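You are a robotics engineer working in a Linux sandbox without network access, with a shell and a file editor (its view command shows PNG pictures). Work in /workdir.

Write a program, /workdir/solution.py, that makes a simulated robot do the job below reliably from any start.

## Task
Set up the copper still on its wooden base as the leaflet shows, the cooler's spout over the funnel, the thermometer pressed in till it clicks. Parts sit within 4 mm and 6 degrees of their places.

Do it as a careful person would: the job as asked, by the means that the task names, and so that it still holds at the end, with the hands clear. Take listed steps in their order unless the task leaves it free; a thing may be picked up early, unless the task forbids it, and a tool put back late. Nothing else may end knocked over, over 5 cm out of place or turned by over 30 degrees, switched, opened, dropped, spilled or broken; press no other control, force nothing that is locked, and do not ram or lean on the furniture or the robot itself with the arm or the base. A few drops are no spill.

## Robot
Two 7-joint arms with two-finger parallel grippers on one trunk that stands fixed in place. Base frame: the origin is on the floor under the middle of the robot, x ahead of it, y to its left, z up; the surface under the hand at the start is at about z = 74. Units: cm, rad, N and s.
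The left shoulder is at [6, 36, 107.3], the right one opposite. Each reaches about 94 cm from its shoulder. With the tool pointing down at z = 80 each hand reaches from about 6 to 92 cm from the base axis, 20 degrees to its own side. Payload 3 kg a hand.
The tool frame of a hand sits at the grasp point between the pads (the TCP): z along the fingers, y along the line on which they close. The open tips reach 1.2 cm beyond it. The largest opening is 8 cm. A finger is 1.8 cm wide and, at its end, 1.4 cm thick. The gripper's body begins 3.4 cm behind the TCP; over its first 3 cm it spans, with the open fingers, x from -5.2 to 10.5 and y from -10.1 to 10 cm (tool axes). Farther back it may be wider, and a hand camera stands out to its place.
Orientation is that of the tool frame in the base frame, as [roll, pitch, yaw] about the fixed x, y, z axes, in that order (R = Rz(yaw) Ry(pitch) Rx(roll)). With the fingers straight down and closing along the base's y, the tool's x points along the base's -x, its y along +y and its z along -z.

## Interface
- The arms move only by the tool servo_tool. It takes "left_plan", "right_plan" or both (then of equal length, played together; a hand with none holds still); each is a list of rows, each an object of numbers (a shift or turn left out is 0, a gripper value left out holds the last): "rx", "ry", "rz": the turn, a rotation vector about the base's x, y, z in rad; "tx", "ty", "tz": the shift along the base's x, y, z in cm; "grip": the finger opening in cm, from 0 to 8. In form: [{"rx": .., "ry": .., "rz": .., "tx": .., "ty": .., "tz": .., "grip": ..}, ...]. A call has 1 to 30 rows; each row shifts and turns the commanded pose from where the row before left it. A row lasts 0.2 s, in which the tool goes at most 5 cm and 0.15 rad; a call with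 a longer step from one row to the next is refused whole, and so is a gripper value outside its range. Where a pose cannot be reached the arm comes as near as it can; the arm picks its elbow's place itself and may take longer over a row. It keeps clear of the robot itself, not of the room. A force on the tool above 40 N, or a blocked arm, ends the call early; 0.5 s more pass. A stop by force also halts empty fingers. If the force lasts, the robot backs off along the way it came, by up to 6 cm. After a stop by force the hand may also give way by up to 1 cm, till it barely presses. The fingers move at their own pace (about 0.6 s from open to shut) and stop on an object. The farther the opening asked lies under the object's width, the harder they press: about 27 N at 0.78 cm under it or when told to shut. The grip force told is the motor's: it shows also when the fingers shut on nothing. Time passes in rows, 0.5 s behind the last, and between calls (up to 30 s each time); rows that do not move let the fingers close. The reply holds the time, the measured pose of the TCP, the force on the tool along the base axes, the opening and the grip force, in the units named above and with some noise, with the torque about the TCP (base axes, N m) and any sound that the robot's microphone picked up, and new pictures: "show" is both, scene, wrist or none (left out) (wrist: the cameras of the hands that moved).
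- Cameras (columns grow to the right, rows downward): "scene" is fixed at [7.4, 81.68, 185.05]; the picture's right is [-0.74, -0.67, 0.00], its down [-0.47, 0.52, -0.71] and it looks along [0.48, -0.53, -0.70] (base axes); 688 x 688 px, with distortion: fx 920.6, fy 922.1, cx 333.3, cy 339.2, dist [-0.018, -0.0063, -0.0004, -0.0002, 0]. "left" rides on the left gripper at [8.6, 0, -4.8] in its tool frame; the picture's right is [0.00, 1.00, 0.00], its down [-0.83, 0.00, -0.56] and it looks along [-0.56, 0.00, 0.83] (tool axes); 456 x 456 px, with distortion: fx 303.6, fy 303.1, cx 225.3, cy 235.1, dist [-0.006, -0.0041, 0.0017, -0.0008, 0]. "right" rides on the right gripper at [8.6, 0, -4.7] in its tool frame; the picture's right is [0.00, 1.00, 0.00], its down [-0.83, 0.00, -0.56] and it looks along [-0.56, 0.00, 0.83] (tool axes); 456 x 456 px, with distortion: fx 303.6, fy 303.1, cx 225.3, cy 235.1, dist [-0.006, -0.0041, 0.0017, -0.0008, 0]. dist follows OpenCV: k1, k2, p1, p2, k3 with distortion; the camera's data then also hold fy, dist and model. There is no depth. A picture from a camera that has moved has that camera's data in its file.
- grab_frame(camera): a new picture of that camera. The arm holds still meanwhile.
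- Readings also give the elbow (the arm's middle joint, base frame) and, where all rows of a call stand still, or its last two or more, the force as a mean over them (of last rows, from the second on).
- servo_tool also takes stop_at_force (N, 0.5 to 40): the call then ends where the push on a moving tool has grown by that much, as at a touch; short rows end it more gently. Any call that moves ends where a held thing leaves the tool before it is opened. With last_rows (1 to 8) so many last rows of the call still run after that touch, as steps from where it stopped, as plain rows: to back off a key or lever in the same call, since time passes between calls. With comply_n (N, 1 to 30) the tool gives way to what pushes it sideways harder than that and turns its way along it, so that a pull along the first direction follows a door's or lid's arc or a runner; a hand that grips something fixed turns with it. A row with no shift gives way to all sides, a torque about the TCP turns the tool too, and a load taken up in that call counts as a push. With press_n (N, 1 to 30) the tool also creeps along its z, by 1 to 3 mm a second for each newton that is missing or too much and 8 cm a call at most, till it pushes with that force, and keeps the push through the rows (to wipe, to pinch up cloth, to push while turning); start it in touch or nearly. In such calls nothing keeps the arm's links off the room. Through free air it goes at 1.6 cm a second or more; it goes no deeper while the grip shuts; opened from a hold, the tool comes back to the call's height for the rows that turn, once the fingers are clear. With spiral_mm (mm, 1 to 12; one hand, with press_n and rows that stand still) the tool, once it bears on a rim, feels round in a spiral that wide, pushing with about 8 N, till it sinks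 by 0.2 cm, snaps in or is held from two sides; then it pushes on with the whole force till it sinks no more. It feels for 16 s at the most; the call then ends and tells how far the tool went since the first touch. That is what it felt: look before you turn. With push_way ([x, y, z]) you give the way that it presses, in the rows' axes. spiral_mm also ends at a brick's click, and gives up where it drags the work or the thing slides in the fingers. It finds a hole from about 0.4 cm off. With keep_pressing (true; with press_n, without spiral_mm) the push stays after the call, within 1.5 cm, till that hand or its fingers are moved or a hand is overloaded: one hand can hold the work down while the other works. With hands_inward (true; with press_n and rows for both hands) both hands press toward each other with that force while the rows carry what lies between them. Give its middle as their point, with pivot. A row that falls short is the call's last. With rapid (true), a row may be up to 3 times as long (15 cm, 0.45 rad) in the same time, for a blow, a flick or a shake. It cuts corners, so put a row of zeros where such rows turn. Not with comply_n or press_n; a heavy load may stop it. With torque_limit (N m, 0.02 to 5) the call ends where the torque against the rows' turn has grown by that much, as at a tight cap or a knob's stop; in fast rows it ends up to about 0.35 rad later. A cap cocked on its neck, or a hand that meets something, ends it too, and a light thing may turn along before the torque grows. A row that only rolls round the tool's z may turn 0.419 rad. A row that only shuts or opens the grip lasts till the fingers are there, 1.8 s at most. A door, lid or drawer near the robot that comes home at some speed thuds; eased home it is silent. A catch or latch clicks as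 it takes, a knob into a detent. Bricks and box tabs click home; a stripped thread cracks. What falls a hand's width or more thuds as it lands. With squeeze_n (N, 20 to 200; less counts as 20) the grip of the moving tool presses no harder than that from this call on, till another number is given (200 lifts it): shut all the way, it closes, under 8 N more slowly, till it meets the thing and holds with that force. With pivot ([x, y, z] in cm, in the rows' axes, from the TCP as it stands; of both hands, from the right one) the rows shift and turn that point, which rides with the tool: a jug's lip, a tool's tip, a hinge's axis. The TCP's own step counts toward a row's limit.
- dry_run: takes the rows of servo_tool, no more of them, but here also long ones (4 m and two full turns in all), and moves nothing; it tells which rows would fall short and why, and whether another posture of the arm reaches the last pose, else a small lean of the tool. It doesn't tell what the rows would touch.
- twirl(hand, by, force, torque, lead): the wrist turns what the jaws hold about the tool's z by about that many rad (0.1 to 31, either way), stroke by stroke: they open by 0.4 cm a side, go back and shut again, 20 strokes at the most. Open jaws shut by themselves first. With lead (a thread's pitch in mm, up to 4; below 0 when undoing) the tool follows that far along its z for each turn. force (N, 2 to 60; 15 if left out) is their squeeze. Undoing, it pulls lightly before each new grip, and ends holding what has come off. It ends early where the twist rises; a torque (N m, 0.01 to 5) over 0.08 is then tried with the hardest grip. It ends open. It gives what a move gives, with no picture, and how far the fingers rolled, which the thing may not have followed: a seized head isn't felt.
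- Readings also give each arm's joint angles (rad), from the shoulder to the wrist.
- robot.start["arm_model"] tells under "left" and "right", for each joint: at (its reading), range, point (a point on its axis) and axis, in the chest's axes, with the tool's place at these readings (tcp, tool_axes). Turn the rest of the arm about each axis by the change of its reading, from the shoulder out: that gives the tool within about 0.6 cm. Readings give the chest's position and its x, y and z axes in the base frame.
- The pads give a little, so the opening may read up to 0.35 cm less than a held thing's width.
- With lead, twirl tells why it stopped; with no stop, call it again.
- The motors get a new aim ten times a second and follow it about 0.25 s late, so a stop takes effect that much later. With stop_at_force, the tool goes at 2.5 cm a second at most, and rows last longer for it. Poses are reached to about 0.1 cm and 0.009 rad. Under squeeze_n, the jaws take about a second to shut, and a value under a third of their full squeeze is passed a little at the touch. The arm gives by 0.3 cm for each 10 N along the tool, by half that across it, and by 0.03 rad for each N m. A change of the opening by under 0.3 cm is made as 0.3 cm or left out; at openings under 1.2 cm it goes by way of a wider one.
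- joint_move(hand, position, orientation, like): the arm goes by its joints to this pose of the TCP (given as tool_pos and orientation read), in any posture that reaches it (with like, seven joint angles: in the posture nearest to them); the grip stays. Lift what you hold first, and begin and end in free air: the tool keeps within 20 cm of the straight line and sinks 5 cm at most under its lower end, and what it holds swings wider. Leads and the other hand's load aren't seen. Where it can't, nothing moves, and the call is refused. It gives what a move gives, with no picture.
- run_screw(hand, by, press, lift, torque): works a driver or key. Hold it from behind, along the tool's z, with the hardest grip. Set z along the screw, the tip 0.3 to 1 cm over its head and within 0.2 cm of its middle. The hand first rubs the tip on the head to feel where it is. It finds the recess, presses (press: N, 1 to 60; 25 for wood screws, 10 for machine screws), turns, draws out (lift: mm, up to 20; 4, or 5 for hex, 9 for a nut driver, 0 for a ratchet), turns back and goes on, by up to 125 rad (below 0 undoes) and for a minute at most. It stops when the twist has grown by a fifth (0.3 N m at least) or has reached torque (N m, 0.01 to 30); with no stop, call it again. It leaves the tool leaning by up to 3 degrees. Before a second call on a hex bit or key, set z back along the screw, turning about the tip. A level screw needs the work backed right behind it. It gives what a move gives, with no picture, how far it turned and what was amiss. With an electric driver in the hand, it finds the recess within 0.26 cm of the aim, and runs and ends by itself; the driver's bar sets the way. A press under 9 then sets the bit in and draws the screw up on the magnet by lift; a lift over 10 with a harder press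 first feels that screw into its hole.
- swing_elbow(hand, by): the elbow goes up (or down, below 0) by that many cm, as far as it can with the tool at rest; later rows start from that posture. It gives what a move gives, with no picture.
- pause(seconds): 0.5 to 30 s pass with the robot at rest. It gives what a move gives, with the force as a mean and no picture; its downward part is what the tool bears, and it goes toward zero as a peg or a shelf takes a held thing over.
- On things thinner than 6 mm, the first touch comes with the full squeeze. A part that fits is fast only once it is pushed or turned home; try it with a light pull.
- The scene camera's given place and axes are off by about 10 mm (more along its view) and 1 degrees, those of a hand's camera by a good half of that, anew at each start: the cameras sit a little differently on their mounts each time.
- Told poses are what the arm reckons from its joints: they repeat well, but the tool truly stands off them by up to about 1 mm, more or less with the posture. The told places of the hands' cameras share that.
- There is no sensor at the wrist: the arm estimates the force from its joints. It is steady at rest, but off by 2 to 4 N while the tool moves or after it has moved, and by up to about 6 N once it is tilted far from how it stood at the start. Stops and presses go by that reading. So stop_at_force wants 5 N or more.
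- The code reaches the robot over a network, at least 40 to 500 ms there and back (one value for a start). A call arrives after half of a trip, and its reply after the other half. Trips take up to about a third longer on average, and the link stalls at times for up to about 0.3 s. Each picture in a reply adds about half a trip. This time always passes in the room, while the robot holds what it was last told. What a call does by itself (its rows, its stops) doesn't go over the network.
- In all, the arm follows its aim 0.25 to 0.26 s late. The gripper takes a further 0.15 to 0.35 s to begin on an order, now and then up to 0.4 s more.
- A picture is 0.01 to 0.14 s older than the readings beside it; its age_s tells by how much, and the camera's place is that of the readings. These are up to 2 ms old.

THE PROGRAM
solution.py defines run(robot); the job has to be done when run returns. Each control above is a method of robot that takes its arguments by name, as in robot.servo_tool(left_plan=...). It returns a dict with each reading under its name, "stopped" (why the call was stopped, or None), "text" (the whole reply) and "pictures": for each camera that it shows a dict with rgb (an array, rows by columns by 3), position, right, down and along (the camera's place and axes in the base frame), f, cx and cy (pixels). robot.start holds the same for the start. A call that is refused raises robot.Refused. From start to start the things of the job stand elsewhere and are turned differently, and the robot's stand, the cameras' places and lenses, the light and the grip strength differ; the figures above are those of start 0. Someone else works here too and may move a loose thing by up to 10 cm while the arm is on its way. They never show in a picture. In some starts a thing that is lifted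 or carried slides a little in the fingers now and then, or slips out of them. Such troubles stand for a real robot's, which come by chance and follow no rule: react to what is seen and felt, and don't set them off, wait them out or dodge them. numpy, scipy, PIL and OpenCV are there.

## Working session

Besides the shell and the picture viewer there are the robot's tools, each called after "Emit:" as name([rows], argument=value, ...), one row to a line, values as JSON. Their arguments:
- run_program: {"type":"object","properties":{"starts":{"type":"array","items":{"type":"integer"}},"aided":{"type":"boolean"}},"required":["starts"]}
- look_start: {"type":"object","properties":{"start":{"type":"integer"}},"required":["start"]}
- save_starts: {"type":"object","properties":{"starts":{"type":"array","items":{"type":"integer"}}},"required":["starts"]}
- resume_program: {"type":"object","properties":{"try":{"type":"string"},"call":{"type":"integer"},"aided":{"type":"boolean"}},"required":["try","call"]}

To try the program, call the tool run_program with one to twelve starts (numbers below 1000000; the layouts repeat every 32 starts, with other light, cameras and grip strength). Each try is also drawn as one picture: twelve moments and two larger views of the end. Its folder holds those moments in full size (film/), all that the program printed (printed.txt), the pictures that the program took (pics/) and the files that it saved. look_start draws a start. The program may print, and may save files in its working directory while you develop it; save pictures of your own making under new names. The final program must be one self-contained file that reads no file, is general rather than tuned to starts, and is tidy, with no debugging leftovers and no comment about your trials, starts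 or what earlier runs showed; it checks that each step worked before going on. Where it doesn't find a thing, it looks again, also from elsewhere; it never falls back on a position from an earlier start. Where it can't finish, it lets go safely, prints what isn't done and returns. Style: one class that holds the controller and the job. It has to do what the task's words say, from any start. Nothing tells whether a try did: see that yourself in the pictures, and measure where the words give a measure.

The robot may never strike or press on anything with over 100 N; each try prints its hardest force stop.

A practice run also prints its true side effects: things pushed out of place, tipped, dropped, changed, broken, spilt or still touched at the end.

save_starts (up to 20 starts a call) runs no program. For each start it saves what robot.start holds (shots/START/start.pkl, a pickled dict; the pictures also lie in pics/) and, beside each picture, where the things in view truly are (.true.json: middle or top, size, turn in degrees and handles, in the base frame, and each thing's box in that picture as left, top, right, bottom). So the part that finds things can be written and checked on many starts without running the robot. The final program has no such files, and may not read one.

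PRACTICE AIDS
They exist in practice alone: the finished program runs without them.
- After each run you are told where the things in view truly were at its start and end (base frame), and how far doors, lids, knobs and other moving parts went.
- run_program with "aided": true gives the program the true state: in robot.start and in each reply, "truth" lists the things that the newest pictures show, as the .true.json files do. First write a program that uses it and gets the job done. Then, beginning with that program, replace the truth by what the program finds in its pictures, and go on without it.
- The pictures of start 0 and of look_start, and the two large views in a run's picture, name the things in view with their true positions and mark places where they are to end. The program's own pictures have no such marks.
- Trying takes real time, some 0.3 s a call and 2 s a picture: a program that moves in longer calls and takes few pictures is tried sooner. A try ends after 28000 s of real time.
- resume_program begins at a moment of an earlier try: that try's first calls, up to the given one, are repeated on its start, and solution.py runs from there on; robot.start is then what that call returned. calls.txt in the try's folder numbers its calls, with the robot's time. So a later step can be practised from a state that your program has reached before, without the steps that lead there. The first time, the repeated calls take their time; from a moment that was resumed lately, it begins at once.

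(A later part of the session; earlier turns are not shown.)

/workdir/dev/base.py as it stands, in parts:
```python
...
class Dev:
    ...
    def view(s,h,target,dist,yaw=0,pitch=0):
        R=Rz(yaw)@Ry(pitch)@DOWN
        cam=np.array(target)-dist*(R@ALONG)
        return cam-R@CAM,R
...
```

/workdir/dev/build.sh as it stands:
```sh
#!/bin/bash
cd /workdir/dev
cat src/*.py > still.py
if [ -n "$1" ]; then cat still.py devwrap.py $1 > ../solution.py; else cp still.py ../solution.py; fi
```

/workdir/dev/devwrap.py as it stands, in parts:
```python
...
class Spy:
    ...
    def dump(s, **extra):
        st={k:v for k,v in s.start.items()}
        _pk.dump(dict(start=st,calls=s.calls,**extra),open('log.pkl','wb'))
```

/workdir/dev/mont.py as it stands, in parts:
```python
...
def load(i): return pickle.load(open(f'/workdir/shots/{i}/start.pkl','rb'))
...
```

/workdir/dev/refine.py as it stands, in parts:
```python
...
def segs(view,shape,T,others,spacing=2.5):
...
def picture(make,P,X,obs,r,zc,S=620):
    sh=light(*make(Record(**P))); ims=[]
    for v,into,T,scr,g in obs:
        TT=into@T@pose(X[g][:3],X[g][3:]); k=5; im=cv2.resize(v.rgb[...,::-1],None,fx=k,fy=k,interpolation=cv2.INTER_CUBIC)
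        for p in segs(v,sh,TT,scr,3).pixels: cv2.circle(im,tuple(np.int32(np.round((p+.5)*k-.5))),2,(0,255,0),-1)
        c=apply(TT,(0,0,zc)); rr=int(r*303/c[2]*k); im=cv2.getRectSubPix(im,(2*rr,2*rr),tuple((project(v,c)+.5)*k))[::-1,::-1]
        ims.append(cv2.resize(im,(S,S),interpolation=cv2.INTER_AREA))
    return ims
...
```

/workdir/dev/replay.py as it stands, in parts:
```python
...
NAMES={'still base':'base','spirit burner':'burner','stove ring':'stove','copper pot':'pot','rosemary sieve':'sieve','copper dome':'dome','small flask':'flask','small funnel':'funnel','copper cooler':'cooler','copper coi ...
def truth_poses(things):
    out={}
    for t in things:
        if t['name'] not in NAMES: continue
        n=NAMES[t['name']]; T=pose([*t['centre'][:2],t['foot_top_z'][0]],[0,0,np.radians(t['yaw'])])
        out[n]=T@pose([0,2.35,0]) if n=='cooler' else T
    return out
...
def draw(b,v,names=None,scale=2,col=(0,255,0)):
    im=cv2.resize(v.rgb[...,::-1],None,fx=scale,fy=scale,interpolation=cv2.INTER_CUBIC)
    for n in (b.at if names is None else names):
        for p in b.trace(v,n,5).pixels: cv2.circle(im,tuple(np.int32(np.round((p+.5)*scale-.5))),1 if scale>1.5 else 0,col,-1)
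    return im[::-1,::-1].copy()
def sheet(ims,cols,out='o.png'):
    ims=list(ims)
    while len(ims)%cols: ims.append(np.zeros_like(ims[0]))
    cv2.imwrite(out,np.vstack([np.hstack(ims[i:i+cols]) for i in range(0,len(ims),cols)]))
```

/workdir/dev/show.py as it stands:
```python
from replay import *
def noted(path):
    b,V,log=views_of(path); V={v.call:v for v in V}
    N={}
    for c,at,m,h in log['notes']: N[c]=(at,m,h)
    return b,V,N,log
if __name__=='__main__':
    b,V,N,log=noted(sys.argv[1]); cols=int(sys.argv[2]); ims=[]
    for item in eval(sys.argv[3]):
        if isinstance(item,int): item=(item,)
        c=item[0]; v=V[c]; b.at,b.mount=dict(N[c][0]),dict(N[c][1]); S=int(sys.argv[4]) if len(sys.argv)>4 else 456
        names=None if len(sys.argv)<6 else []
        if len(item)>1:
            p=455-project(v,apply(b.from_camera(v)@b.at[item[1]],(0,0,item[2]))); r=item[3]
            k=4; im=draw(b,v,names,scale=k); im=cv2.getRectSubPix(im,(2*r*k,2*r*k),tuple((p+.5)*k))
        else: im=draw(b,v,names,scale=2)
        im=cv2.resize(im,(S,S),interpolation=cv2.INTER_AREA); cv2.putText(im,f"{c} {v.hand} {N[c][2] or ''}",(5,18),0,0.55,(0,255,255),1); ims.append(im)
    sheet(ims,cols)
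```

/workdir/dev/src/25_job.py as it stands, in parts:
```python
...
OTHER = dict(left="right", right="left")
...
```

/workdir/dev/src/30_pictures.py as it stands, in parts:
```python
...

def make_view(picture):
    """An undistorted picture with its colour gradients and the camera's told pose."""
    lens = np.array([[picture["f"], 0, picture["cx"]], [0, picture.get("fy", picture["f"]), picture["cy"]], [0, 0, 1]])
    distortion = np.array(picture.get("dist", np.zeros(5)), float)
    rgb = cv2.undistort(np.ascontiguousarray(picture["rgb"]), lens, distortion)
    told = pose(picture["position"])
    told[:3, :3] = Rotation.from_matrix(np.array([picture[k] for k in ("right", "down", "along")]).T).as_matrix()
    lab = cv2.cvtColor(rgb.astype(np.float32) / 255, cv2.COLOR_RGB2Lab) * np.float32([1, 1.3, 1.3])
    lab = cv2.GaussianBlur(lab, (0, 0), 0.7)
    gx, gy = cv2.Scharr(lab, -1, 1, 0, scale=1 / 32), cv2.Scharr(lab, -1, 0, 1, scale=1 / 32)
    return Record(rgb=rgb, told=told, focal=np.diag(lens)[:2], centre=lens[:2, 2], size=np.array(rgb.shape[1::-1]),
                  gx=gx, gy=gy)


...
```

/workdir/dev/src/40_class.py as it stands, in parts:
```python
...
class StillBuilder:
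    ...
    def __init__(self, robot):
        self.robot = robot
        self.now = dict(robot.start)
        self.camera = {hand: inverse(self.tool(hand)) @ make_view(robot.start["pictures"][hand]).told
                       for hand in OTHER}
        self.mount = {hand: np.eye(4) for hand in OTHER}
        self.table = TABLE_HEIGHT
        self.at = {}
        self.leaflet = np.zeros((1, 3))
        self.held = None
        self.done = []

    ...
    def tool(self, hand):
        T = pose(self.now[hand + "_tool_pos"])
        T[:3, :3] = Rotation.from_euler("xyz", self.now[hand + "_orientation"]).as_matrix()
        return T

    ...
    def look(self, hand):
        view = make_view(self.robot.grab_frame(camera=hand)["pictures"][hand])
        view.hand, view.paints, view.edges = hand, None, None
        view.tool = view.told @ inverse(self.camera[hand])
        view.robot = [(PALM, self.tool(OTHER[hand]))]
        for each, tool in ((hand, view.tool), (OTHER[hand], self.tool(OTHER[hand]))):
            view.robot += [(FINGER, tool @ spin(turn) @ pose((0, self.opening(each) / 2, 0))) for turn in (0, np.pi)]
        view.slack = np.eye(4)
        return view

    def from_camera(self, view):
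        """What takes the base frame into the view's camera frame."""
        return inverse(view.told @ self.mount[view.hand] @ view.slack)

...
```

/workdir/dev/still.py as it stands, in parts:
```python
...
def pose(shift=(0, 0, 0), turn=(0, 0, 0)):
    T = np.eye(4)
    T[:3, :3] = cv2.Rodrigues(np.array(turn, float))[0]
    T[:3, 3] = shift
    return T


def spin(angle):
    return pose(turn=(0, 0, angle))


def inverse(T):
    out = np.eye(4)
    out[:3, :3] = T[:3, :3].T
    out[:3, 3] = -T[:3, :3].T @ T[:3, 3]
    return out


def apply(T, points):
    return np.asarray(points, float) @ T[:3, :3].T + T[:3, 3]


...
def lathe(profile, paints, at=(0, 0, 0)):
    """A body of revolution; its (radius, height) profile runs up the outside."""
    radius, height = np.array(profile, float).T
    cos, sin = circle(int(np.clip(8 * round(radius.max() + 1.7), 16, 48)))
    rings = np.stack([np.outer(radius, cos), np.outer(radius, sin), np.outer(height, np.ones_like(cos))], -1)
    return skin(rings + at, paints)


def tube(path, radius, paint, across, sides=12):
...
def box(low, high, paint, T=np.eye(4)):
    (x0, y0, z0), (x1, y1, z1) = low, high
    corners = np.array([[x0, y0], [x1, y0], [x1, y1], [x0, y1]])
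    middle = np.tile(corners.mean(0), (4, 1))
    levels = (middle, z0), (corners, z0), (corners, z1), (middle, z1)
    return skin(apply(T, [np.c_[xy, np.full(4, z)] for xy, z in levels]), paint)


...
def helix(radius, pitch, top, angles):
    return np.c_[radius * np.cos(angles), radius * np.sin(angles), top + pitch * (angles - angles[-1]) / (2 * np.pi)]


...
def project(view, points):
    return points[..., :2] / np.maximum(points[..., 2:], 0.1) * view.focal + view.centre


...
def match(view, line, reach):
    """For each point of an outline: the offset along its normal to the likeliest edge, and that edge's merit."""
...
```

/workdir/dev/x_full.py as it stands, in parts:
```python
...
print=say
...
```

View /workdir/dev/o.png

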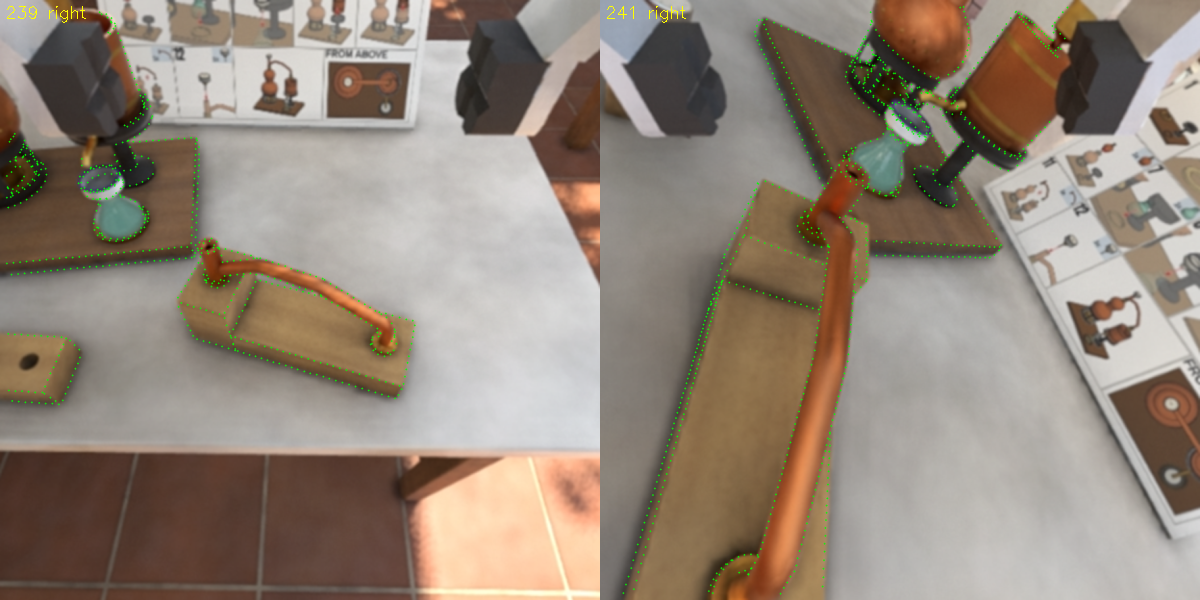

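```bash
cd /workdir/dev && cat refine.py; cat r1.py; python3 show.py ../runs/011_start5 3 "[93,96,104,35,39,43]" 500
```

```text
from show import *
import still
def segs(view,shape,T,others,spacing=2.5):
    to_eye=inverse(T)[:3,3]-shape.start
    f1,f2=(to_eye*shape.side1).sum(1)>0,(to_eye*shape.side2).sum(1)>0
    drawn=np.flatnonzero((f1!=f2)|(shape.sharp&f1))
    a,b=apply(T,shape.start[drawn]),apply(T,shape.end[drawn]); st=project(view,b)-project(view,a)
    ln=np.linalg.norm(st,axis=1)*(np.minimum(a[:,2],b[:,2])>1.5); tot=np.cumsum(ln); mk=np.arange(spacing/2,ln.sum()-1e-6,spacing)
    e=np.searchsorted(tot,mk); fr=(tot[e]-mk)/ln[e]; P=b[e]+fr[:,None]*(a-b)[e]
    k=np.flatnonzero(inside(view,project(view,P))); k=k[unhidden(P[k],[*others,(shape,T)])]
    return Record(e=drawn[e[k]],fr=fr[k,None],pixels=project(view,P[k]),normals=unit(st[e[k]])[:,::-1]*[1,-1])
def light(*pieces):
    sh=Record(**{k:np.concatenate([p[k] for p in pieces]) for k in pieces[0]}); a,b,c=sh.faces.transpose(1,0,2); ok=np.linalg.norm(np.cross(b-a,c-a),axis=1)>2e-6
    sh.faces,sh.normals=sh.faces[ok],sh.normals[ok]; sh.middle=sh.start.mean(0); sh.radius=np.linalg.norm(sh.start-sh.middle,axis=1).max(); return sh
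def refine(make,P,obs,reaches=(4,3,2,2,1.5,1.5),sig=0.15,pose_sig=(.15,.15,.1,.01,.01,.1),fixed=()):
    """obs: list of [view, into, T(world), screens, group]; groups share a pose change"""
    keys=[k for k in P if k not in fixed]; P=dict(P); P0=dict(P); G=sorted({o[4] for o in obs}); X={g:np.zeros(6) for g in G}
    for reach in reaches:
        sh=light(*make(Record(**P))); D=[light(*make(Record(**dict(P,**{k:P[k]+1e-3})))) for k in keys]
        J,R,W=[],[],[]
        for j,(v,into,T,scr,g) in enumerate(obs):
            TT=lambda x:into@T@pose(x[:3],x[3:])
            l=segs(v,sh,TT(X[g]),scr)
            if len(l.e)<10: continue
            f=lambda s,x:((project(v,apply(TT(x),s.end[l.e]+l.fr*(s.start-s.end)[l.e]))-l.pixels)*l.normals).sum(1)
            o,w=match(v,l,reach); A=np.zeros((len(o),len(keys)+6*len(G)+2*len(obs)))
            for i,d in enumerate(D): A[:,i]=f(d,X[g])/1e-3 if len(d.end)==len(sh.end) else 0
            for i in range(6): A[:,len(keys)+6*G.index(g)+i]=f(sh,X[g]+np.eye(6)[i]*1e-3)/1e-3
            A[:,len(keys)+6*len(G)+2*j:][:,:2]=l.normals
            J.append(A);R.append(o);W.append(w)
        J,R,W=map(np.concatenate,(J,R,W)); S=np.r_[[sig]*len(keys),np.tile(pose_sig,len(G)),[0.3]*2*len(obs)]; cur=np.r_[[P[k]-P0[k] for k in keys],np.concatenate([X[g] for g in G]),np.zeros(2*len(obs))]
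        d=np.zeros(len(S))
        for _ in range(8):
            w=W/(1+((R-J@d)/(.3*reach))**2); H=J.T*w@J+np.diag(1/S**2); d=np.linalg.solve(H,J.T@(w*R)-cur/S**2)
        for i,k in enumerate(keys): P[k]+=d[i]
        for i,g in enumerate(G): X[g]=X[g]+d[len(keys)+6*i:][:6]
    sd=np.sqrt(np.diag(np.linalg.inv(H)))
    print(' '.join(f'{k}={P[k]:.2f}({sd[i]:.2f})' for i,k in enumerate(keys)),'| inl %.2f'%np.mean((abs(R-J@d)<1)&(W>.15)))
    for g in G: print('   ',g,X[g][:3],np.degrees(X[g][3:]))
    return P,X
def observations(path,name,calls,groups=None):
    b,V,N,log=noted(path); obs=[]
    for i,c in enumerate(calls):
        v=V[c]; b.at,b.mount=dict(N[c][0]),dict(N[c][1])
        obs.append([v,b.from_camera(v),b.at[name],b.screens(v,[name]),groups[i] if groups else (path,c)])
    return obs
def picture(make,P,X,obs,r,zc,S=620):
    sh=light(*make(Record(**P))); ims=[]
    for v,into,T,scr,g in obs:
        TT=into@T@pose(X[g][:3],X[g][3:]); k=5; im=cv2.resize(v.rgb[...,::-1],None,fx=k,fy=k,interpolation=cv2.INTER_CUBIC)
        for p in segs(v,sh,TT,scr,3).pixels: cv2.circle(im,tuple(np.int32(np.round((p+.5)*k-.5))),2,(0,255,0),-1)
        c=apply(TT,(0,0,zc)); rr=int(r*303/c[2]*k); im=cv2.getRectSubPix(im,(2*rr,2*rr),tuple((project(v,c)+.5)*k))[::-1,::-1]
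        ims.append(cv2.resize(im,(S,S),interpolation=cv2.INTER_AREA))
    return ims
def old(name,ids=None,dmax=34,T=None,group='old'):
    L=pickle.load(open('/workdir/runs/005_start3/log.pkl','rb')); X=pickle.load(open('/workdir/dev/he.pkl','rb')); AT=start_truth(3); obs=[]
    NOM=np.eye(4); NOM[:3,:3]=np.array([[0,1,0],[-.8268,0,-.5625],[-.5625,0,.8268]]).T; NOM[:3,3]=[8.6,0,-4.8]
    for i,e in enumerate(L):
        v=make_view(e['pic']); into=inverse(v.told@pose(X[e['hand']][:3],X[e['hand']][3:])); c=apply(into@AT[name],SHAPES[name].middle); uv=project(v,c)
        if (i in ids) if ids else (3<c[2] and np.linalg.norm(c)<dmax and (uv>20).all() and (uv<436).all()):
            tool=v.told@inverse(NOM)
            scr=[(SHAPES[m],into@AT[m]) for m in AT if m!=name]+[(FINGER,into@tool@spin(t)@pose((0,4,0))) for t in(0,np.pi)]
            obs.append([v,into,AT[name] if T is None else T,scr,group])
    return obs
from refine import *
path='../runs/008_start3'; ims=[]
def coil(p):
    a=np.linspace(p.a1-2*np.pi*p.n,p.a1,101); h=np.c_[p.R*np.cos(a),p.R*np.sin(a),p.zt+p.pitch*(a-p.a1)/(2*np.pi)]
    return [tube(h,p.r,'c',across=(0,0.02,1),sides=8),tube([h[-1],(p.x1,p.y1,p.z1),(p.x2,p.y2,p.z2),(0,0,p.z3),(0,0,8.7)],p.r2,'c',across=(1,-0.4,0.0),sides=8),
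            lathe([(p.fr,0),(p.fr,p.fh),(p.fi,p.fh),(p.fi,0),(p.fr,0)],'c'),
            lathe([(p.r2,p.c0),(p.sr,p.c1),(p.sr,p.top),(p.h1,p.top),(p.h2,10.95),(p.h2,9.4),(0,9.4)],'cbbbbc')]
obs=observations(path,'coil',[246,249,256],['a','b','c'])
for o,y in zip(obs,(-63,-63,-55)): o[2]=o[2]@spin(np.radians(y)-heading(o[2]))
obs=old('coil',ids=[35,36,37,38])+obs
P=dict(a1=.75,n=5.2,R=3.05,zt=6.2,pitch=1.06,r=.44,x1=1.0,y1=2.2,z1=6.6,x2=.15,y2=.4,z2=7.2,z3=7.9,r2=.37,fr=3.55,fh=.28,fi=2.5,c0=8.5,c1=9.05,sr=1.15,h1=.83,h2=.64,top=11.2)
P,X=refine(coil,P,obs[:4],reaches=(5,4,3,3,2,2,1.5,1.5),sig=.3,pose_sig=(.1,.1,.01,.002,.002,.005),fixed=['n'])
P,X=refine(coil,P,obs,reaches=(5,4,3,3,2,2,1.5,1.5),sig=.3,pose_sig=(.1,.1,.1,.01,.01,.02),fixed=['n'])
sheet(picture(coil,P,X,obs,6.5,5.5,480),4)
```

View /workdir/dev/o.png

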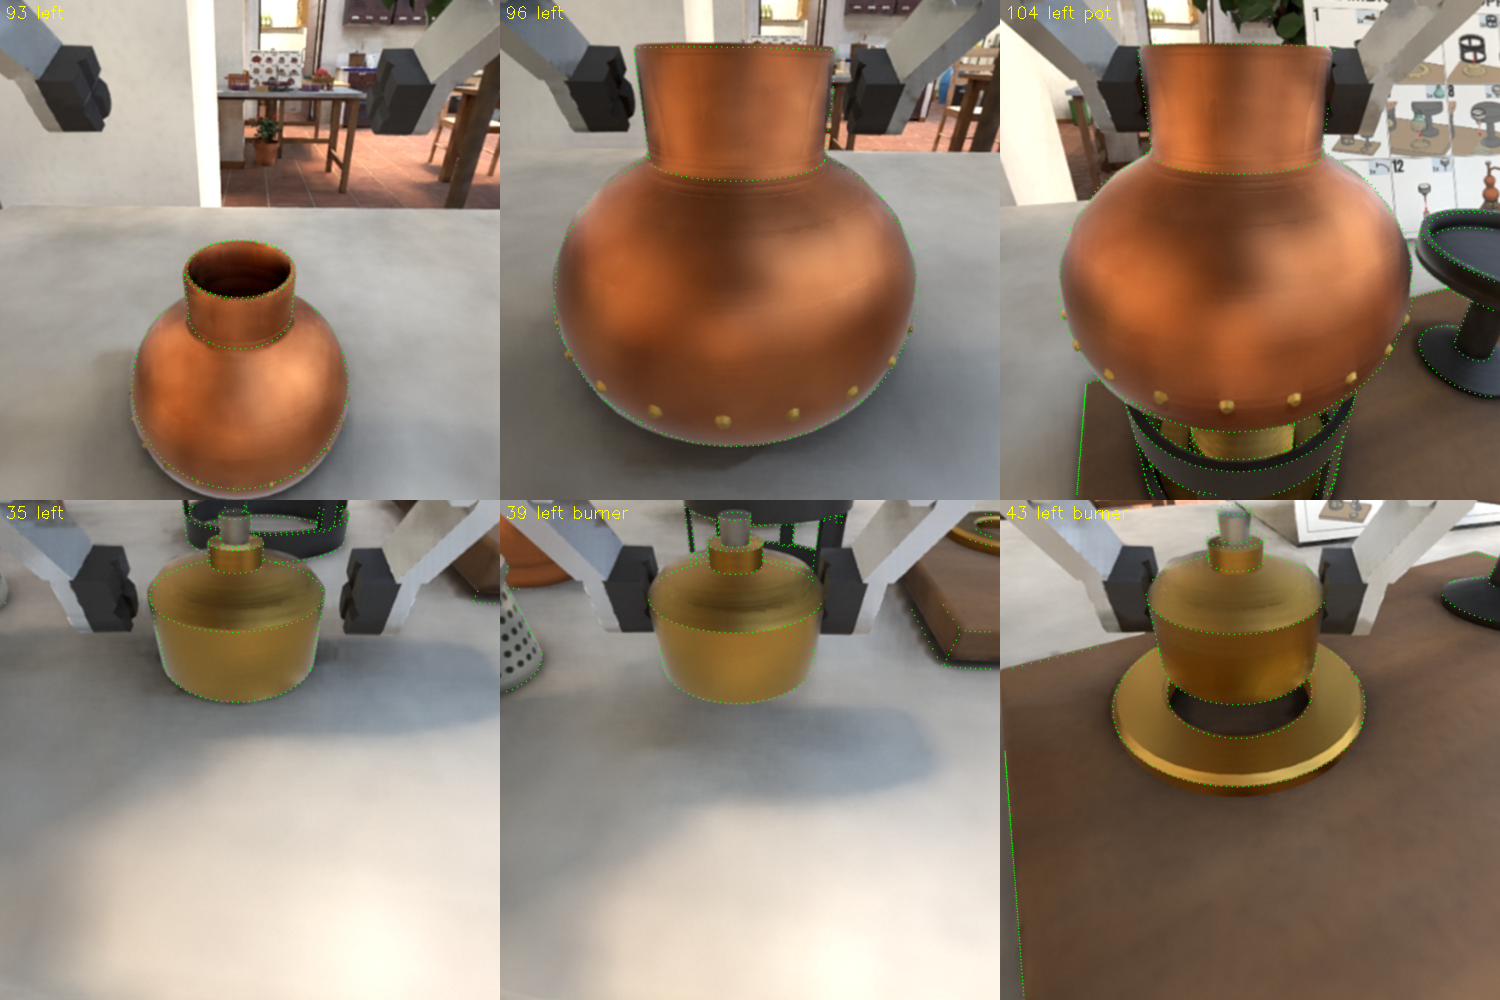

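```bash
cd /workdir/dev && python3 - <<'EOF'
from show import *
ims=[]
for run,items in (('011_start2',[(165,'funnel',1.5,60),(168,'funnel',1.5,110),(172,'funnel',1.5,110)]),('011_start0',[(162,'funnel',1.5,110)]),('011_start4',[(275,'thermometer',3,60),(278,'thermometer',3,110),(282,'thermometer',3,110),(286,'thermometer',2.5,120)])):
    b,V,N,log=noted('../runs/'+run)
    for c,name,z,r in items:
        v=V[c]; b.at,b.mount=dict(N[c][0]),dict(N[c][1])
        p=455-project(v,apply(b.from_camera(v)@b.at[name],(0,0,z))); k=4
        im=draw(b,v,[name],scale=k); im=cv2.getRectSubPix(im,(2*r*k,2*r*k),tuple((p+.5)*k)); ims.append(cv2.resize(im,(480,480),interpolation=cv2.INTER_AREA))
sheet(ims,4)
EOF
```

```text
(no output)
```

View /workdir/dev/o.png

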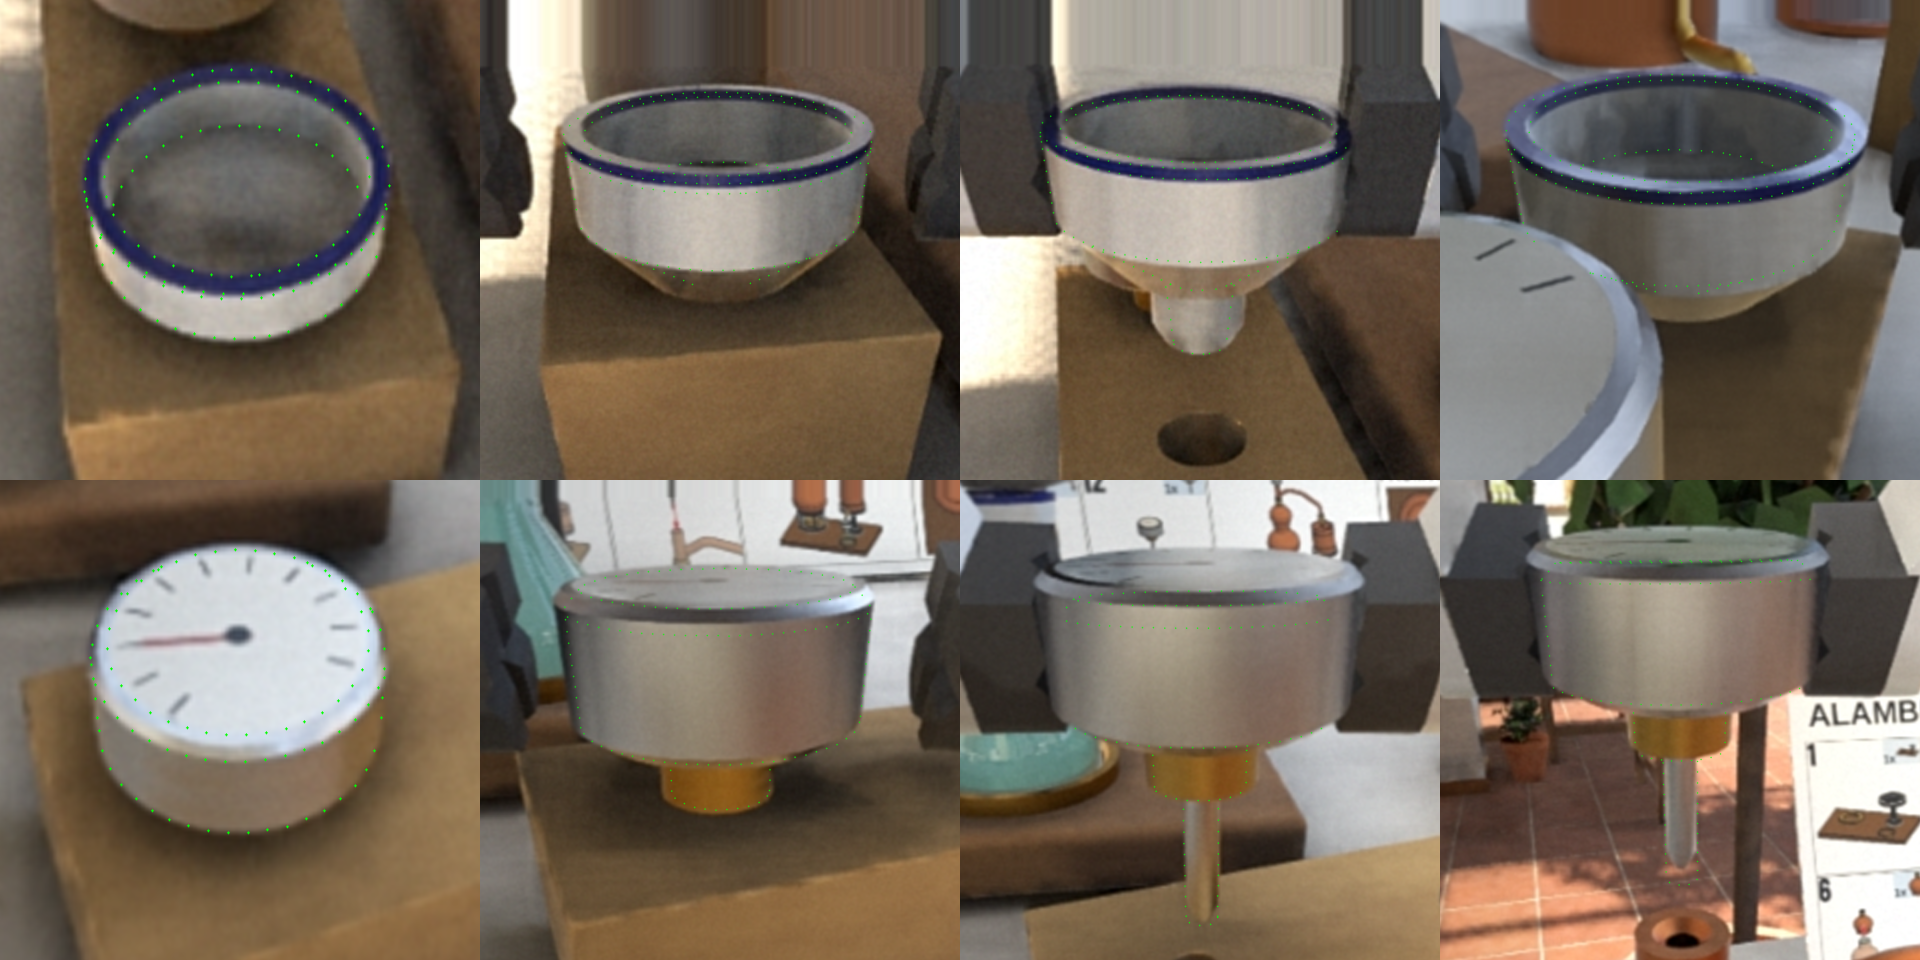

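```bash
cd /workdir/dev && python3 - <<'EOF'
import re
s=open('src/30_pictures.py').read()
s=s.replace('''def make_view(picture):
    """An undistorted picture with its colour gradients and the camera's told pose."""
''','''def camera_pose(picture):
    T = pose(picture["position"])
    T[:3, :3] = Rotation.from_matrix(np.array([picture[k] for k in ("right", "down", "along")]).T).as_matrix()
    return T


def make_view(picture):
    """An undistorted picture with its colour gradients."""
''')
s=s.replace('''    told = pose(picture["position"])
    told[:3, :3] = Rotation.from_matrix(np.array([picture[k] for k in ("right", "down", "along")]).T).as_matrix()
''','')
s=s.replace('''    return Record(rgb=rgb, told=told, focal=np.diag(lens)[:2], centre=lens[:2, 2], size=np.array(rgb.shape[1::-1]),
                  gx=gx, gy=gy)''','''    return Record(rgb=rgb, focal=np.diag(lens)[:2], centre=lens[:2, 2], size=np.array(rgb.shape[1::-1]), gx=gx, gy=gy)''')
open('src/30_pictures.py','w').write(s)
s=open('src/40_class.py').read()
s=s.replace('''        self.camera = {hand: inverse(self.tool(hand)) @ make_view(robot.start["pictures"][hand]).told
                       for hand in OTHER}''','''        self.camera = {hand: inverse(self.tool(hand)) @ camera_pose(robot.start["pictures"][hand]) for hand in OTHER}''')
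s=s.replace('''        view.tool = view.told @ inverse(self.camera[hand])
''','''        view.tool = self.tool(hand)
        view.told = view.tool @ self.camera[hand]
''')
open('src/40_class.py','w').write(s)
EOF
./build.sh x_full.py; python3 - <<'EOF'
import pickle,sys
sys.path.insert(0,'/workdir/dev')
log=pickle.load(open('/workdir/runs/011_start4/log.pkl','rb'))
for t in log['calls'][1][2]['truth'][:3]: print(t)
for t in log['calls'][-3][2]['truth']: print(t['name'],t['centre'],t['size'],t['yaw'],t['tilt'],t.get('foot_top_z'))
for r in ('008_start3','009_start3','007_start9'):
    l=pickle.load(open(f'/workdir/runs/{r}/log.pkl','rb')); print(r,'truth' in l['calls'][5][2],list(l))
EOF
```

```text
{'name': 'still base', 'centre': [76.4, 4.4, 79.2], 'size': [30.0, 19.0, 10.5], 'yaw': -104.0, 'tilt': 0, 'foot_top_z': [74.0, 84.5]}
{'name': 'spirit burner', 'centre': [59.9, 26.5, 75.9], 'size': [4.8, 4.8, 3.9], 'yaw': -84.0, 'tilt': 0, 'foot_top_z': [74.0, 77.9]}
{'name': 'stove ring', 'centre': [72.7, 28.7, 77.1], 'size': [9.3, 9.3, 6.2], 'yaw': -85.0, 'tilt': 0, 'foot_top_z': [74.0, 80.2]}
still base [76.4, 4.4, 79.2] [30.0, 19.0, 10.5] -104.0 0 [74.0, 84.5]
spirit burner [81.2, 10.9, 77.9] [4.8, 4.8, 3.9] -90.0 0 [76.0, 79.9]
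stove ring [81.3, 10.9, 79.1] [9.3, 9.3, 6.2] -104.0 0 [76.0, 82.2]
copper pot [81.4, 10.8, 86.1] [11.3, 11.3, 9.8] -95.0 0 [81.2, 91.0]
rosemary sieve [81.5, 10.8, 90.4] [5.0, 5.0, 6.8] -80.0 0 [87.0, 93.8]
copper dome [81.5, 10.9, 94.4] [7.7, 7.7, 8.6] -96.0 0 [90.1, 98.7]
small flask [69.4, -1.6, 78.3] [4.8, 4.8, 4.7] -99.0 0 [76.0, 80.7]
small funnel [69.3, -1.6, 81.0] [3.8, 3.6, 2.9] -155.0 0 [79.6, 82.5]
copper cooler [75.2, -3.1, 87.7] [8.0, 12.7, 8.5] -104.0 0 [83.5, 92.0]
copper coil [77.6, -3.6, 89.5] [7.2, 7.2, 11.2] -42.0 0 [83.9, 95.1]
swan neck pipe [79.6, 3.6, 98.3] [17.1, 2.1, 9.2] -105.0 0 [93.7, 102.9]
thermometer [81.5, 10.9, 103.0] [3.4, 3.4, 4.4] -85.0 0 [100.8, 105.2]
pipe holder [67.3, -27.0, 77.3] [19.6, 6.4, 6.6] -85.0 0 [74.0, 80.6]
008_start3 False ['start', 'calls', 'mount', 'at', 'notes']
009_start3 False ['start', 'calls', 'mount', 'at', 'notes']
007_start9 False ['start', 'calls', 'mount', 'at']
```

```bash
cd /workdir/dev && cat > shapes.tpl <<'EOF'
base: box((-{bx=15}, -{by=9.48}, 0), (${bx}, ${by}, {bz=1.85}), "d")
base: lathe([({a=4.24}, 2), (${a}, {b=2.4}), ({c=4.05}, {d=2.55}), ({e=2.48}, ${d}), (${e}, 2)], "b", at=(-7.5, 3, 0))
base: lathe([({f=2.9}, 2), (${f}, {g=2.54}), ({h=2.6}, ${g}), ({i=2.48}, {j=2.3}), (${i}, 2)], "b", at=(7.5, -5.5, 0))
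base: lathe([({k=2.8}, 2), (${k}, {l=2.42}), ({m=0.96}, {n=3.17}), (${m}, {o=9.13}), ({p=4.58}, ${o}), (${p}, {q=10.5}), ({r=4.22}, ${q}), ({s=4.05}, {t=10.15}), (${s}, 9.5), (0, 9.5)], "k", at=(7.5, 3, 0))
burner: lathe([(0, 0), ({a=2.4}, 0), (${a}, {b=2.1}), ({c=0.7}, {d=2.78}), (${c}, {e=3.3}), ({f=0.39}, ${e}), (${f}, {g=3.87}), (0, ${g})], "bbbbbw")
stove: lathe([({a=4.32}, 0), ({b=4.66}, 0), (${b}, {c=1.2}), (${a}, ${c}), (${a}, 0)], "k")
stove: lathe([(${a}, {d=4.6}), (${b}, ${d}), (${b}, {e=6.2}), (${a}, ${e}), (${a}, ${d})], "k")
stove: *(box(({f=4.35}, -{g=0.48}, 1.1), ({h=4.63}, ${g}, 4.7), "k", spin(k * np.pi / 3)) for k in range(6))
pot: lathe([(0, 0), (3.9, 0), (4.2, 0.3), (4.2, 0.8), ({a=5.0}, 1.35), ({b=5.35}, 2.0), ({c=5.55}, 2.7), ({d=5.6}, 3.4), ({e=5.5}, 4.1), ({f=5.22}, 4.9), ({g=4.78}, 5.5), ({h=4.22}, 6.1), ({i=3.4}, 6.7), ({j=2.48}, {k=7.2}), (${j}, {l=9.8}), ({m=2.33}, ${l}), (${m}, 6), (0, 6)], "c")
sieve: lathe([(0, 0), ({a=1.9}, 0), ({b=2.1}, {c=0.3}), (${b}, {d=4.1}), ({e=2.48}, ${d}), (${e}, {f=4.38}), ({g=1.97}, ${f}), ({h=0.6}, {i=4.5}), (${h}, {j=6.65}), ({k=0.38}, {l=6.85}), (0, ${l})], "ssssssgs")
dome: lathe([(0, 0), ({a=2.88}, 0), (${a}, {b=1.5}), ({c=3.43}, 2.1), ({d=3.75}, 2.9), ({e=3.75}, 3.7), ({f=3.3}, 4.7), ({g=2.15}, 5.7), ({h=1.15}, {i=6.44}), (${h}, {j=8.6}), ({k=0.83}, ${j}), ({l=0.64}, {m=8.38}), (${l}, 6), (0, 6)], "ccccccccbbbc")
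flask: lathe([(0, 0), ({a=2.4}, 0), (${a}, {b=1.47}), ({c=1.1}, {d=3.42}), (${c}, {e=4.65}), ({f=0.75}, ${e}), (${f}, 3), (0, 3)], "t")
funnel: lathe([(0, 0), ({a=0.4}, 0), ({b=0.64}, {c=0.3}), (${b}, {d=1.0}), ({e=1.87}, {f=1.9}), (${e}, {g=2.72}), ({h=1.93}, {i=2.87}), ({j=1.68}, ${i}), (${j}, ${g}), (${j}, {k=2.0}), (0, 1)], "sssssuuus")
cooler: lathe([(0, 0), ({a=4}, 0), (${a}, {b=8.48}), ({c=3.75}, ${b}), (${c}, 0.3), (0, 0.3)], "c")
cooler: tube([(0, -3.9, {d=0.77}), (0, -{e=7.9}, {f=0.69}), (0, -{g=8.5}, {h=0.32})], {i=0.37}, "b", across=(1, 0, 0))
coil: tube(helix({a=3.22}, {b=1.08}, {c=6.22}, np.linspace(-32, 0.3, 100)), {d=0.36}, "c", across=(0, 0, 1), sides=8)
coil: tube([(3.08, 0.95, ${c}), ({e=1.2}, {f=2.05}, {g=6.58}), ({h=0.25}, {i=0.38}, {j=7.15}), (0, 0, 7.95), (0, 0, 8.7)], ${d}, "c", across=(1, -0.1, 0), sides=8)
coil: lathe([({k=3.54}, 0), (${k}, {l=0.25}), ({m=2.75}, ${l}), (${m}, 0), (${k}, 0)], "c")
coil: lathe([(${d}, {n=8.5}), ({o=1.14}, {p=9.05}), (${o}, {q=11.2}), ({r=0.83}, ${q}), ({s=0.63}, {t=10.95}), (${s}, 9.4), (0, 9.4)], "cbbbbc")
pipe: lathe([(0, 3.6), ({a=0.38}, 3.6), ({b=0.55}, 3.95), (${b}, {c=5.0}), ({d=1.04}, ${c}), (${d}, {e=5.6}), ({f=0.79}, ${e}), (${f}, {g=9.2}), ({h=0.49}, ${g}), ({i=0.31}, {j=8.92}), (${i}, 7), (0, 7)], "bbbbbbc", at=(-7.5, 0, 0))
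pipe: lathe([(0, 0), (${a}, 0), (${b}, 0.35), (${b}, {k=1.4}), (${d}, ${k}), (${d}, {l=2.0}), (0, ${l})], "b", at=(7.5, 0, 0))
pipe: tube([(-6.84, 0, {m=6.46}), (-{n=3.48}, 0, {o=8.38}), ({p=1.53}, 0, {q=7.8}), ({r=6.99}, 0, {s=4.84}), (7.5, 0, {t=3.77}), (7.5, 0, 1.9)], {u=0.57}, "c", across=(0, 1, 0))
thermometer: lathe([(0, 0), ({a=0.22}, {b=0.3}), (${a}, {c=2.1}), ({d=0.68}, ${c}), (${d}, {e=3.05}), ({f=1.69}, ${e}), (${f}, {g=4.33}), ({h=1.49}, {i=4.48}), (0, ${i})], "ssbbsssw")
holder: box((-{a=9.8}, -{b=3.2}, 0), (-{c=5.5}, ${b}, {d=6.58}), "o")
holder: box((-${c}, -${b}, 0), (${a}, ${b}, {e=2.96}), "o")
block: box((-{a=5}, -{b=2.5}, 0), (${a}, ${b}, {c=3}), "o")
EOF
cat > gba.py <<'EOF'
from refine import *
import re, scipy.sparse as sp, scipy.sparse.linalg as sl, still
from collections import defaultdict
def load_tpl(path='shapes.tpl'):
    TPL=defaultdict(list); P=defaultdict(dict)
    for line in open(path):
        n,src=line.strip().split(': ',1)
        for k,v in re.findall(r'\{(\w+)=([\d.]+)\}',src): P[n][k]=float(v)
        TPL[n].append(re.sub(r'\$?\{(\w+)(=[\d.]+)?\}',r'{\1}',src))
    return TPL,P
TPL,P=load_tpl()
def source(n,p): return ', '.join(TPL[n]).format(**p)
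def build(n,p,f=light): return f(*eval('['+source(n,p)+']',vars(still)))
def gather(runs):
    obs=[]; poses={}; mounts={}
    for run in runs:
        b,V,N,log=noted(run); cur={}
        for h in OTHER: mounts[run,h]=log['mount'][h]
        for c,v in V.items():
            at,_,held=N[c]; seen={}
            for t in log['calls'][c-1][2]['truth']:
                n=NAMES.get(t['name'])
                if not n or n==held or t['tilt']>0: continue
                T=truth_poses([t])[n]
                if n not in cur or np.linalg.norm(cur[n][1][:3,3]-T[:3,3])>.01: 
                    key=(run,n,c); cur[n]=key,T; poses[key]=T
                seen[n]=cur[n][0]
            if held and held in at:
                key=(run,held,'held',c); 
                tr=[t for t in log['calls'][c-1][2]['truth'] if NAMES.get(t['name'])==held]
                if tr:
                    t=tr[0]; T=at[held].copy()
                    if t['tilt']==0:
                        poses[key]=truth_poses([t])[held]; seen[held]=key
            v.things=seen; v.run=run; v.heldname=held; v.paints=None
            if len(seen): obs.append(v)
    return obs,poses,mounts
if __name__=='__main__':
    obs,poses,mounts=gather(sys.argv[1:]); obs=[v for i,v in enumerate(obs) if not v.heldname or i%2]
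    print(len(obs),len(poses))
    idx={}; sig=[]
    def add(key,s): idx[key]=len(sig); sig.extend(s)
    for n in P: add(('P',n),[0.08]*len(P[n]))
    for k in mounts: add(('M',k),[.3]*3+[.006]*3); add(('W',k),[.07]*3)
    for k in poses: add(('T',k),[.03,.03,.025,.004 if 'held' in k else 1e-4,.004 if 'held' in k else 1e-4,0.008])
    for i,v in enumerate(obs): add(('V',i),[.03]*3+[.0007]*3)
    sig=np.array(sig); X=np.zeros(len(sig)); g=lambda k,n=6:X[idx[k]:idx[k]+n]; ps=lambda x:pose(x[:3],x[3:])
    for reach in (3,2,2,1.5,1.5):
        t0=time.time()
        Q={n:{k:P[n][k]+d for k,d in zip(P[n],g(('P',n),len(P[n])))} for n in P}
        S={n:build(n,Q[n]) for n in P}; D={n:[build(n,dict(Q[n],**{k:Q[n][k]+1e-3})) for k in Q[n]] for n in P}
        Js,Rs,Ws,Ns=[],[],[],[]
        for i,v in enumerate(obs):
            mk=v.run,v.hand; cam=pose(g(('W',mk),3))@v.told@mounts[mk]@ps(g(('M',mk)))@ps(g(('V',i))); into=inverse(cam)
            TT={n:into@poses[k]@ps(g(('T',k))) for n,k in v.things.items()}
            scr=[(s,inverse(v.told@mounts[mk])@T) for s,T in v.robot]
            if v.heldname and v.heldname not in TT: continue
            for n,T in TT.items():
                sh=S[n]; l=segs(v,sh,T,scr+[(S[m],TT[m]) for m in TT if m!=n],spacing=4)
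                if len(l.e)<10: continue
                own=lambda s:s.end[l.e]+l.fr*(s.start-s.end)[l.e]
                p0=own(sh); pts=apply(T,p0); pull=l.normals*v.focal/pts[:,2:]; pull=np.c_[pull,-(pull*pts[:,:2]).sum(1)/pts[:,2]]; po=pull@T[:3,:3]
                A=np.c_[np.array([((own(d)-p0)*po).sum(1)/1e-3 if len(d.end)==len(sh.end) else np.zeros(len(p0)) for d in D[n]]).T,
                        -pull,-np.cross(pts,pull),-pull@into[:3,:3],po,np.cross(p0,po),-pull,-np.cross(pts,pull)]
                cols=np.concatenate([idx[k]+np.arange(m) for k,m in((('P',n),len(P[n])),(('M',mk),6),(('W',mk),3),(('T',v.things[n]),6),(('V',i),6))])
                o,w=match(v,l,reach)
                Js.append(sp.csr_matrix((A.ravel(),np.tile(cols,len(A)),np.arange(len(A)+1)*len(cols)),shape=(len(A),len(sig)))); Rs.append(o); Ws.append(w*.3); Ns+= [n]*len(o)
        J=sp.vstack(Js).tocsr(); R=np.concatenate(Rs); W=np.concatenate(Ws); Ns=np.array(Ns); d=np.zeros(len(sig))
        for _ in range(4):
            w=W/(1+((R-J@d)/(.3*reach))**2); Jw=J.multiply(w[:,None]).tocsr()
            d=sl.spsolve((J.T@Jw+sp.diags(1/sig**2)).tocsc(),Jw.T@R-X/sig**2)
        X+=d; ok=(abs(R-J@d)<1)&(W>.045)
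        print(reach,len(R),'%.0fs'%(time.time()-t0),' '.join('%s %.2f'%(n,ok[Ns==n].mean()) for n in P),flush=True)
    for n in P:
        Q[n]={k:P[n][k]+d for k,d in zip(P[n],g(('P',n),len(P[n])))}
        print(n,' '.join('%s=%.2f(%+.2f)'%(k,Q[n][k],Q[n][k]-P[n][k]) for k in P[n]))
    for k in mounts: print(k[0][-6:],k[1],'dM',g(('M',k))[:3],np.degrees(g(('M',k))[3:]),'W',g(('W',k),3))
    V_=np.array([g(('V',i)) for i in range(len(obs))]); print('slack sd',V_[:,:3].std(0),np.degrees(V_[:,3:].std(0)))
    pickle.dump(dict(Q=Q,mounts={k:mounts[k]@ps(g(('M',k))) for k in mounts},W={k:g(('W',k),3) for k in mounts},poses={k:poses[k]@ps(g(('T',k))) for k in poses}),open('gba.pkl','wb'))
EOF
time python3 gba.py ../runs/011_start*
```

```text
403 259
3 342059 15s base 0.68 burner 0.60 stove 0.59 pot 0.57 sieve 0.74 dome 0.68 flask 0.66 funnel 0.64 cooler 0.56 coil 0.50 pipe 0.67 thermometer 0.61 holder 0.72 block 0.76
2 345661 16s base 0.73 burner 0.65 stove 0.61 pot 0.61 sieve 0.79 dome 0.72 flask 0.55 funnel 0.76 cooler 0.67 coil 0.56 pipe 0.76 thermometer 0.67 holder 0.75 block 0.81
2 339468 15s base 0.73 burner 0.66 stove 0.61 pot 0.62 sieve 0.79 dome 0.73 flask 0.56 funnel 0.82 cooler 0.70 coil 0.61 pipe 0.78 thermometer 0.69 holder 0.78 block 0.81
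1.5 339509 15s base 0.73 burner 0.65 stove 0.61 pot 0.62 sieve 0.79 dome 0.73 flask 0.55 funnel 0.82 cooler 0.70 coil 0.62 pipe 0.79 thermometer 0.69 holder 0.80 block 0.81
1.5 339441 14s base 0.73 burner 0.65 stove 0.62 pot 0.63 sieve 0.79 dome 0.73 flask 0.55 funnel 0.82 cooler 0.70 coil 0.62 pipe 0.79 thermometer 0.70 holder 0.80 block 0.82
base bx=14.96(-0.04) by=9.48(-0.00) bz=1.85(-0.00) a=4.20(-0.04) b=2.40(-0.00) c=4.21(+0.16) d=2.51(-0.04) e=2.44(-0.04) f=2.90(+0.00) g=2.47(-0.07) h=2.50(-0.10) i=2.50(+0.02) j=2.30(-0.00) k=2.79(-0.01) l=2.43(+0.01) m=0.96(-0.00) n=3.18(+0.01) o=9.13(-0.00) p=4.58(-0.00) q=10.50(+0.00) r=4.22(+0.00) s=4.03(-0.02) t=10.16(+0.01)
burner a=2.39(-0.01) b=2.15(+0.05) c=0.69(-0.01) d=2.77(-0.01) e=3.27(-0.03) f=0.38(-0.01) g=3.87(-0.00)
stove a=4.30(-0.02) b=4.63(-0.03) c=1.19(-0.01) d=4.60(+0.00) e=6.15(-0.05) f=4.34(-0.01) g=0.48(+0.00) h=4.61(-0.02)
pot a=5.15(+0.15) b=5.36(+0.01) c=5.56(+0.01) d=5.53(-0.07) e=5.48(-0.02) f=5.14(-0.08) g=4.69(-0.09) h=4.12(-0.10) i=3.30(-0.10) j=2.45(-0.03) k=7.11(-0.09) l=9.80(+0.00) m=2.25(-0.08)
sieve a=1.87(-0.03) b=2.13(+0.03) c=0.33(+0.03) d=4.01(-0.09) e=2.47(-0.01) f=4.31(-0.07) g=1.96(-0.01) h=0.59(-0.01) i=4.46(-0.04) j=6.60(-0.05) k=0.39(+0.01) l=6.81(-0.04)
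dome a=2.87(-0.01) b=1.45(-0.05) c=3.43(+0.00) d=3.78(+0.03) e=3.73(-0.02) f=3.26(-0.04) g=2.13(-0.02) h=1.14(-0.01) i=6.47(+0.03) j=8.60(+0.00) k=0.82(-0.01) l=0.61(-0.03) m=8.40(+0.02)
flask a=2.39(-0.01) b=1.58(+0.11) c=1.10(-0.00) d=3.41(-0.01) e=4.68(+0.03) f=0.74(-0.01)
funnel a=0.45(+0.05) b=0.70(+0.06) c=0.30(-0.00) d=0.87(-0.13) e=1.92(+0.05) f=1.90(+0.00) g=2.81(+0.09) h=1.95(+0.02) i=2.83(-0.04) j=1.69(+0.01) k=2.02(+0.02)
cooler a=3.96(-0.04) b=8.49(+0.01) c=3.73(-0.02) d=0.81(+0.04) e=7.91(+0.01) f=0.74(+0.05) g=8.51(+0.01) h=0.34(+0.02) i=0.37(+0.00)
coil a=3.21(-0.01) b=1.09(+0.01) c=6.25(+0.03) d=0.35(-0.01) e=1.20(+0.00) f=2.02(-0.03) g=6.49(-0.09) h=0.24(-0.01) i=0.34(-0.04) j=7.11(-0.04) k=3.51(-0.03) l=0.04(-0.21) m=2.74(-0.01) n=8.49(-0.01) o=1.13(-0.01) p=9.08(+0.03) q=11.18(-0.02) r=0.82(-0.01) s=0.61(-0.02) t=10.97(+0.02)
pipe a=0.38(+0.00) b=0.55(+0.00) c=4.99(-0.01) d=1.04(-0.00) e=5.57(-0.03) f=0.77(-0.02) g=9.17(-0.03) h=0.43(-0.06) i=0.26(-0.05) j=8.93(+0.01) k=1.40(+0.00) l=1.97(-0.03) m=6.45(-0.01) n=3.46(-0.02) o=8.33(-0.05) p=1.57(+0.04) q=7.77(-0.03) r=6.95(-0.04) s=4.87(+0.03) t=3.78(+0.01) u=0.56(-0.01)
thermometer a=0.22(+0.00) b=0.30(+0.00) c=2.10(-0.00) d=0.70(+0.02) e=3.07(+0.02) f=1.69(-0.00) g=4.27(-0.06) h=1.48(-0.01) i=4.43(-0.05)
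holder a=9.78(-0.02) b=3.18(-0.02) c=5.51(+0.01) d=6.53(-0.05) e=2.93(-0.03)
block a=4.98(-0.02) b=2.49(-0.01) c=2.95(-0.05)
start0 left dM [ 0.08 -0.07  0.06] [-0.  0.  0.] W [ 0.03 -0.02  0.03]
start0 right dM [ 0.12 -0.09  0.01] [ 0.02  0.01 -0.08] W [0.03 0.02 0.01]
start1 left dM [-0.   -0.02  0.06] [ 0.04 -0.03 -0.05] W [-0.02  0.01  0.  ]
start1 right dM [ 0.08 -0.03 -0.07] [-0.04  0.01 -0.01] W [-0.01 -0.   -0.11]
start2 left dM [0.04 0.08 0.06] [ 0.09 -0.04  0.09] W [ 0.   -0.   -0.04]
start2 right dM [0.07 0.03 0.08] [0.1  0.07 0.12] W [0.06 0.01 0.02]
start4 left dM [ 0.04 -0.03  0.03] [ 0.02 -0.02  0.12] W [-0.01 -0.02 -0.06]
start4 right dM [ 0.13 -0.06  0.02] [ 0.05  0.04 -0.02] W [ 0.01  0.04 -0.01]
start5 left dM [ 0.04 -0.    0.05] [ 0.06  0.03 -0.01] W [ 0.01  0.01 -0.03]
start5 right dM [ 0.09 -0.07  0.04] [-0.06  0.05 -0.02] W [ 0.02  0.02 -0.01]
start6 left dM [-0.05  0.07  0.08] [ 0.05 -0.04 -0.1 ] W [ 0.01 -0.02 -0.04]
start6 right dM [0.04 0.07 0.11] [-0.02  0.02 -0.04] W [-0.01 -0.   -0.02]
slack sd [0.01 0.01 0.01] [0.01 0.01 0.01]
real	1m21.876s
user	2m5.762s
sys	0m6.677s
```

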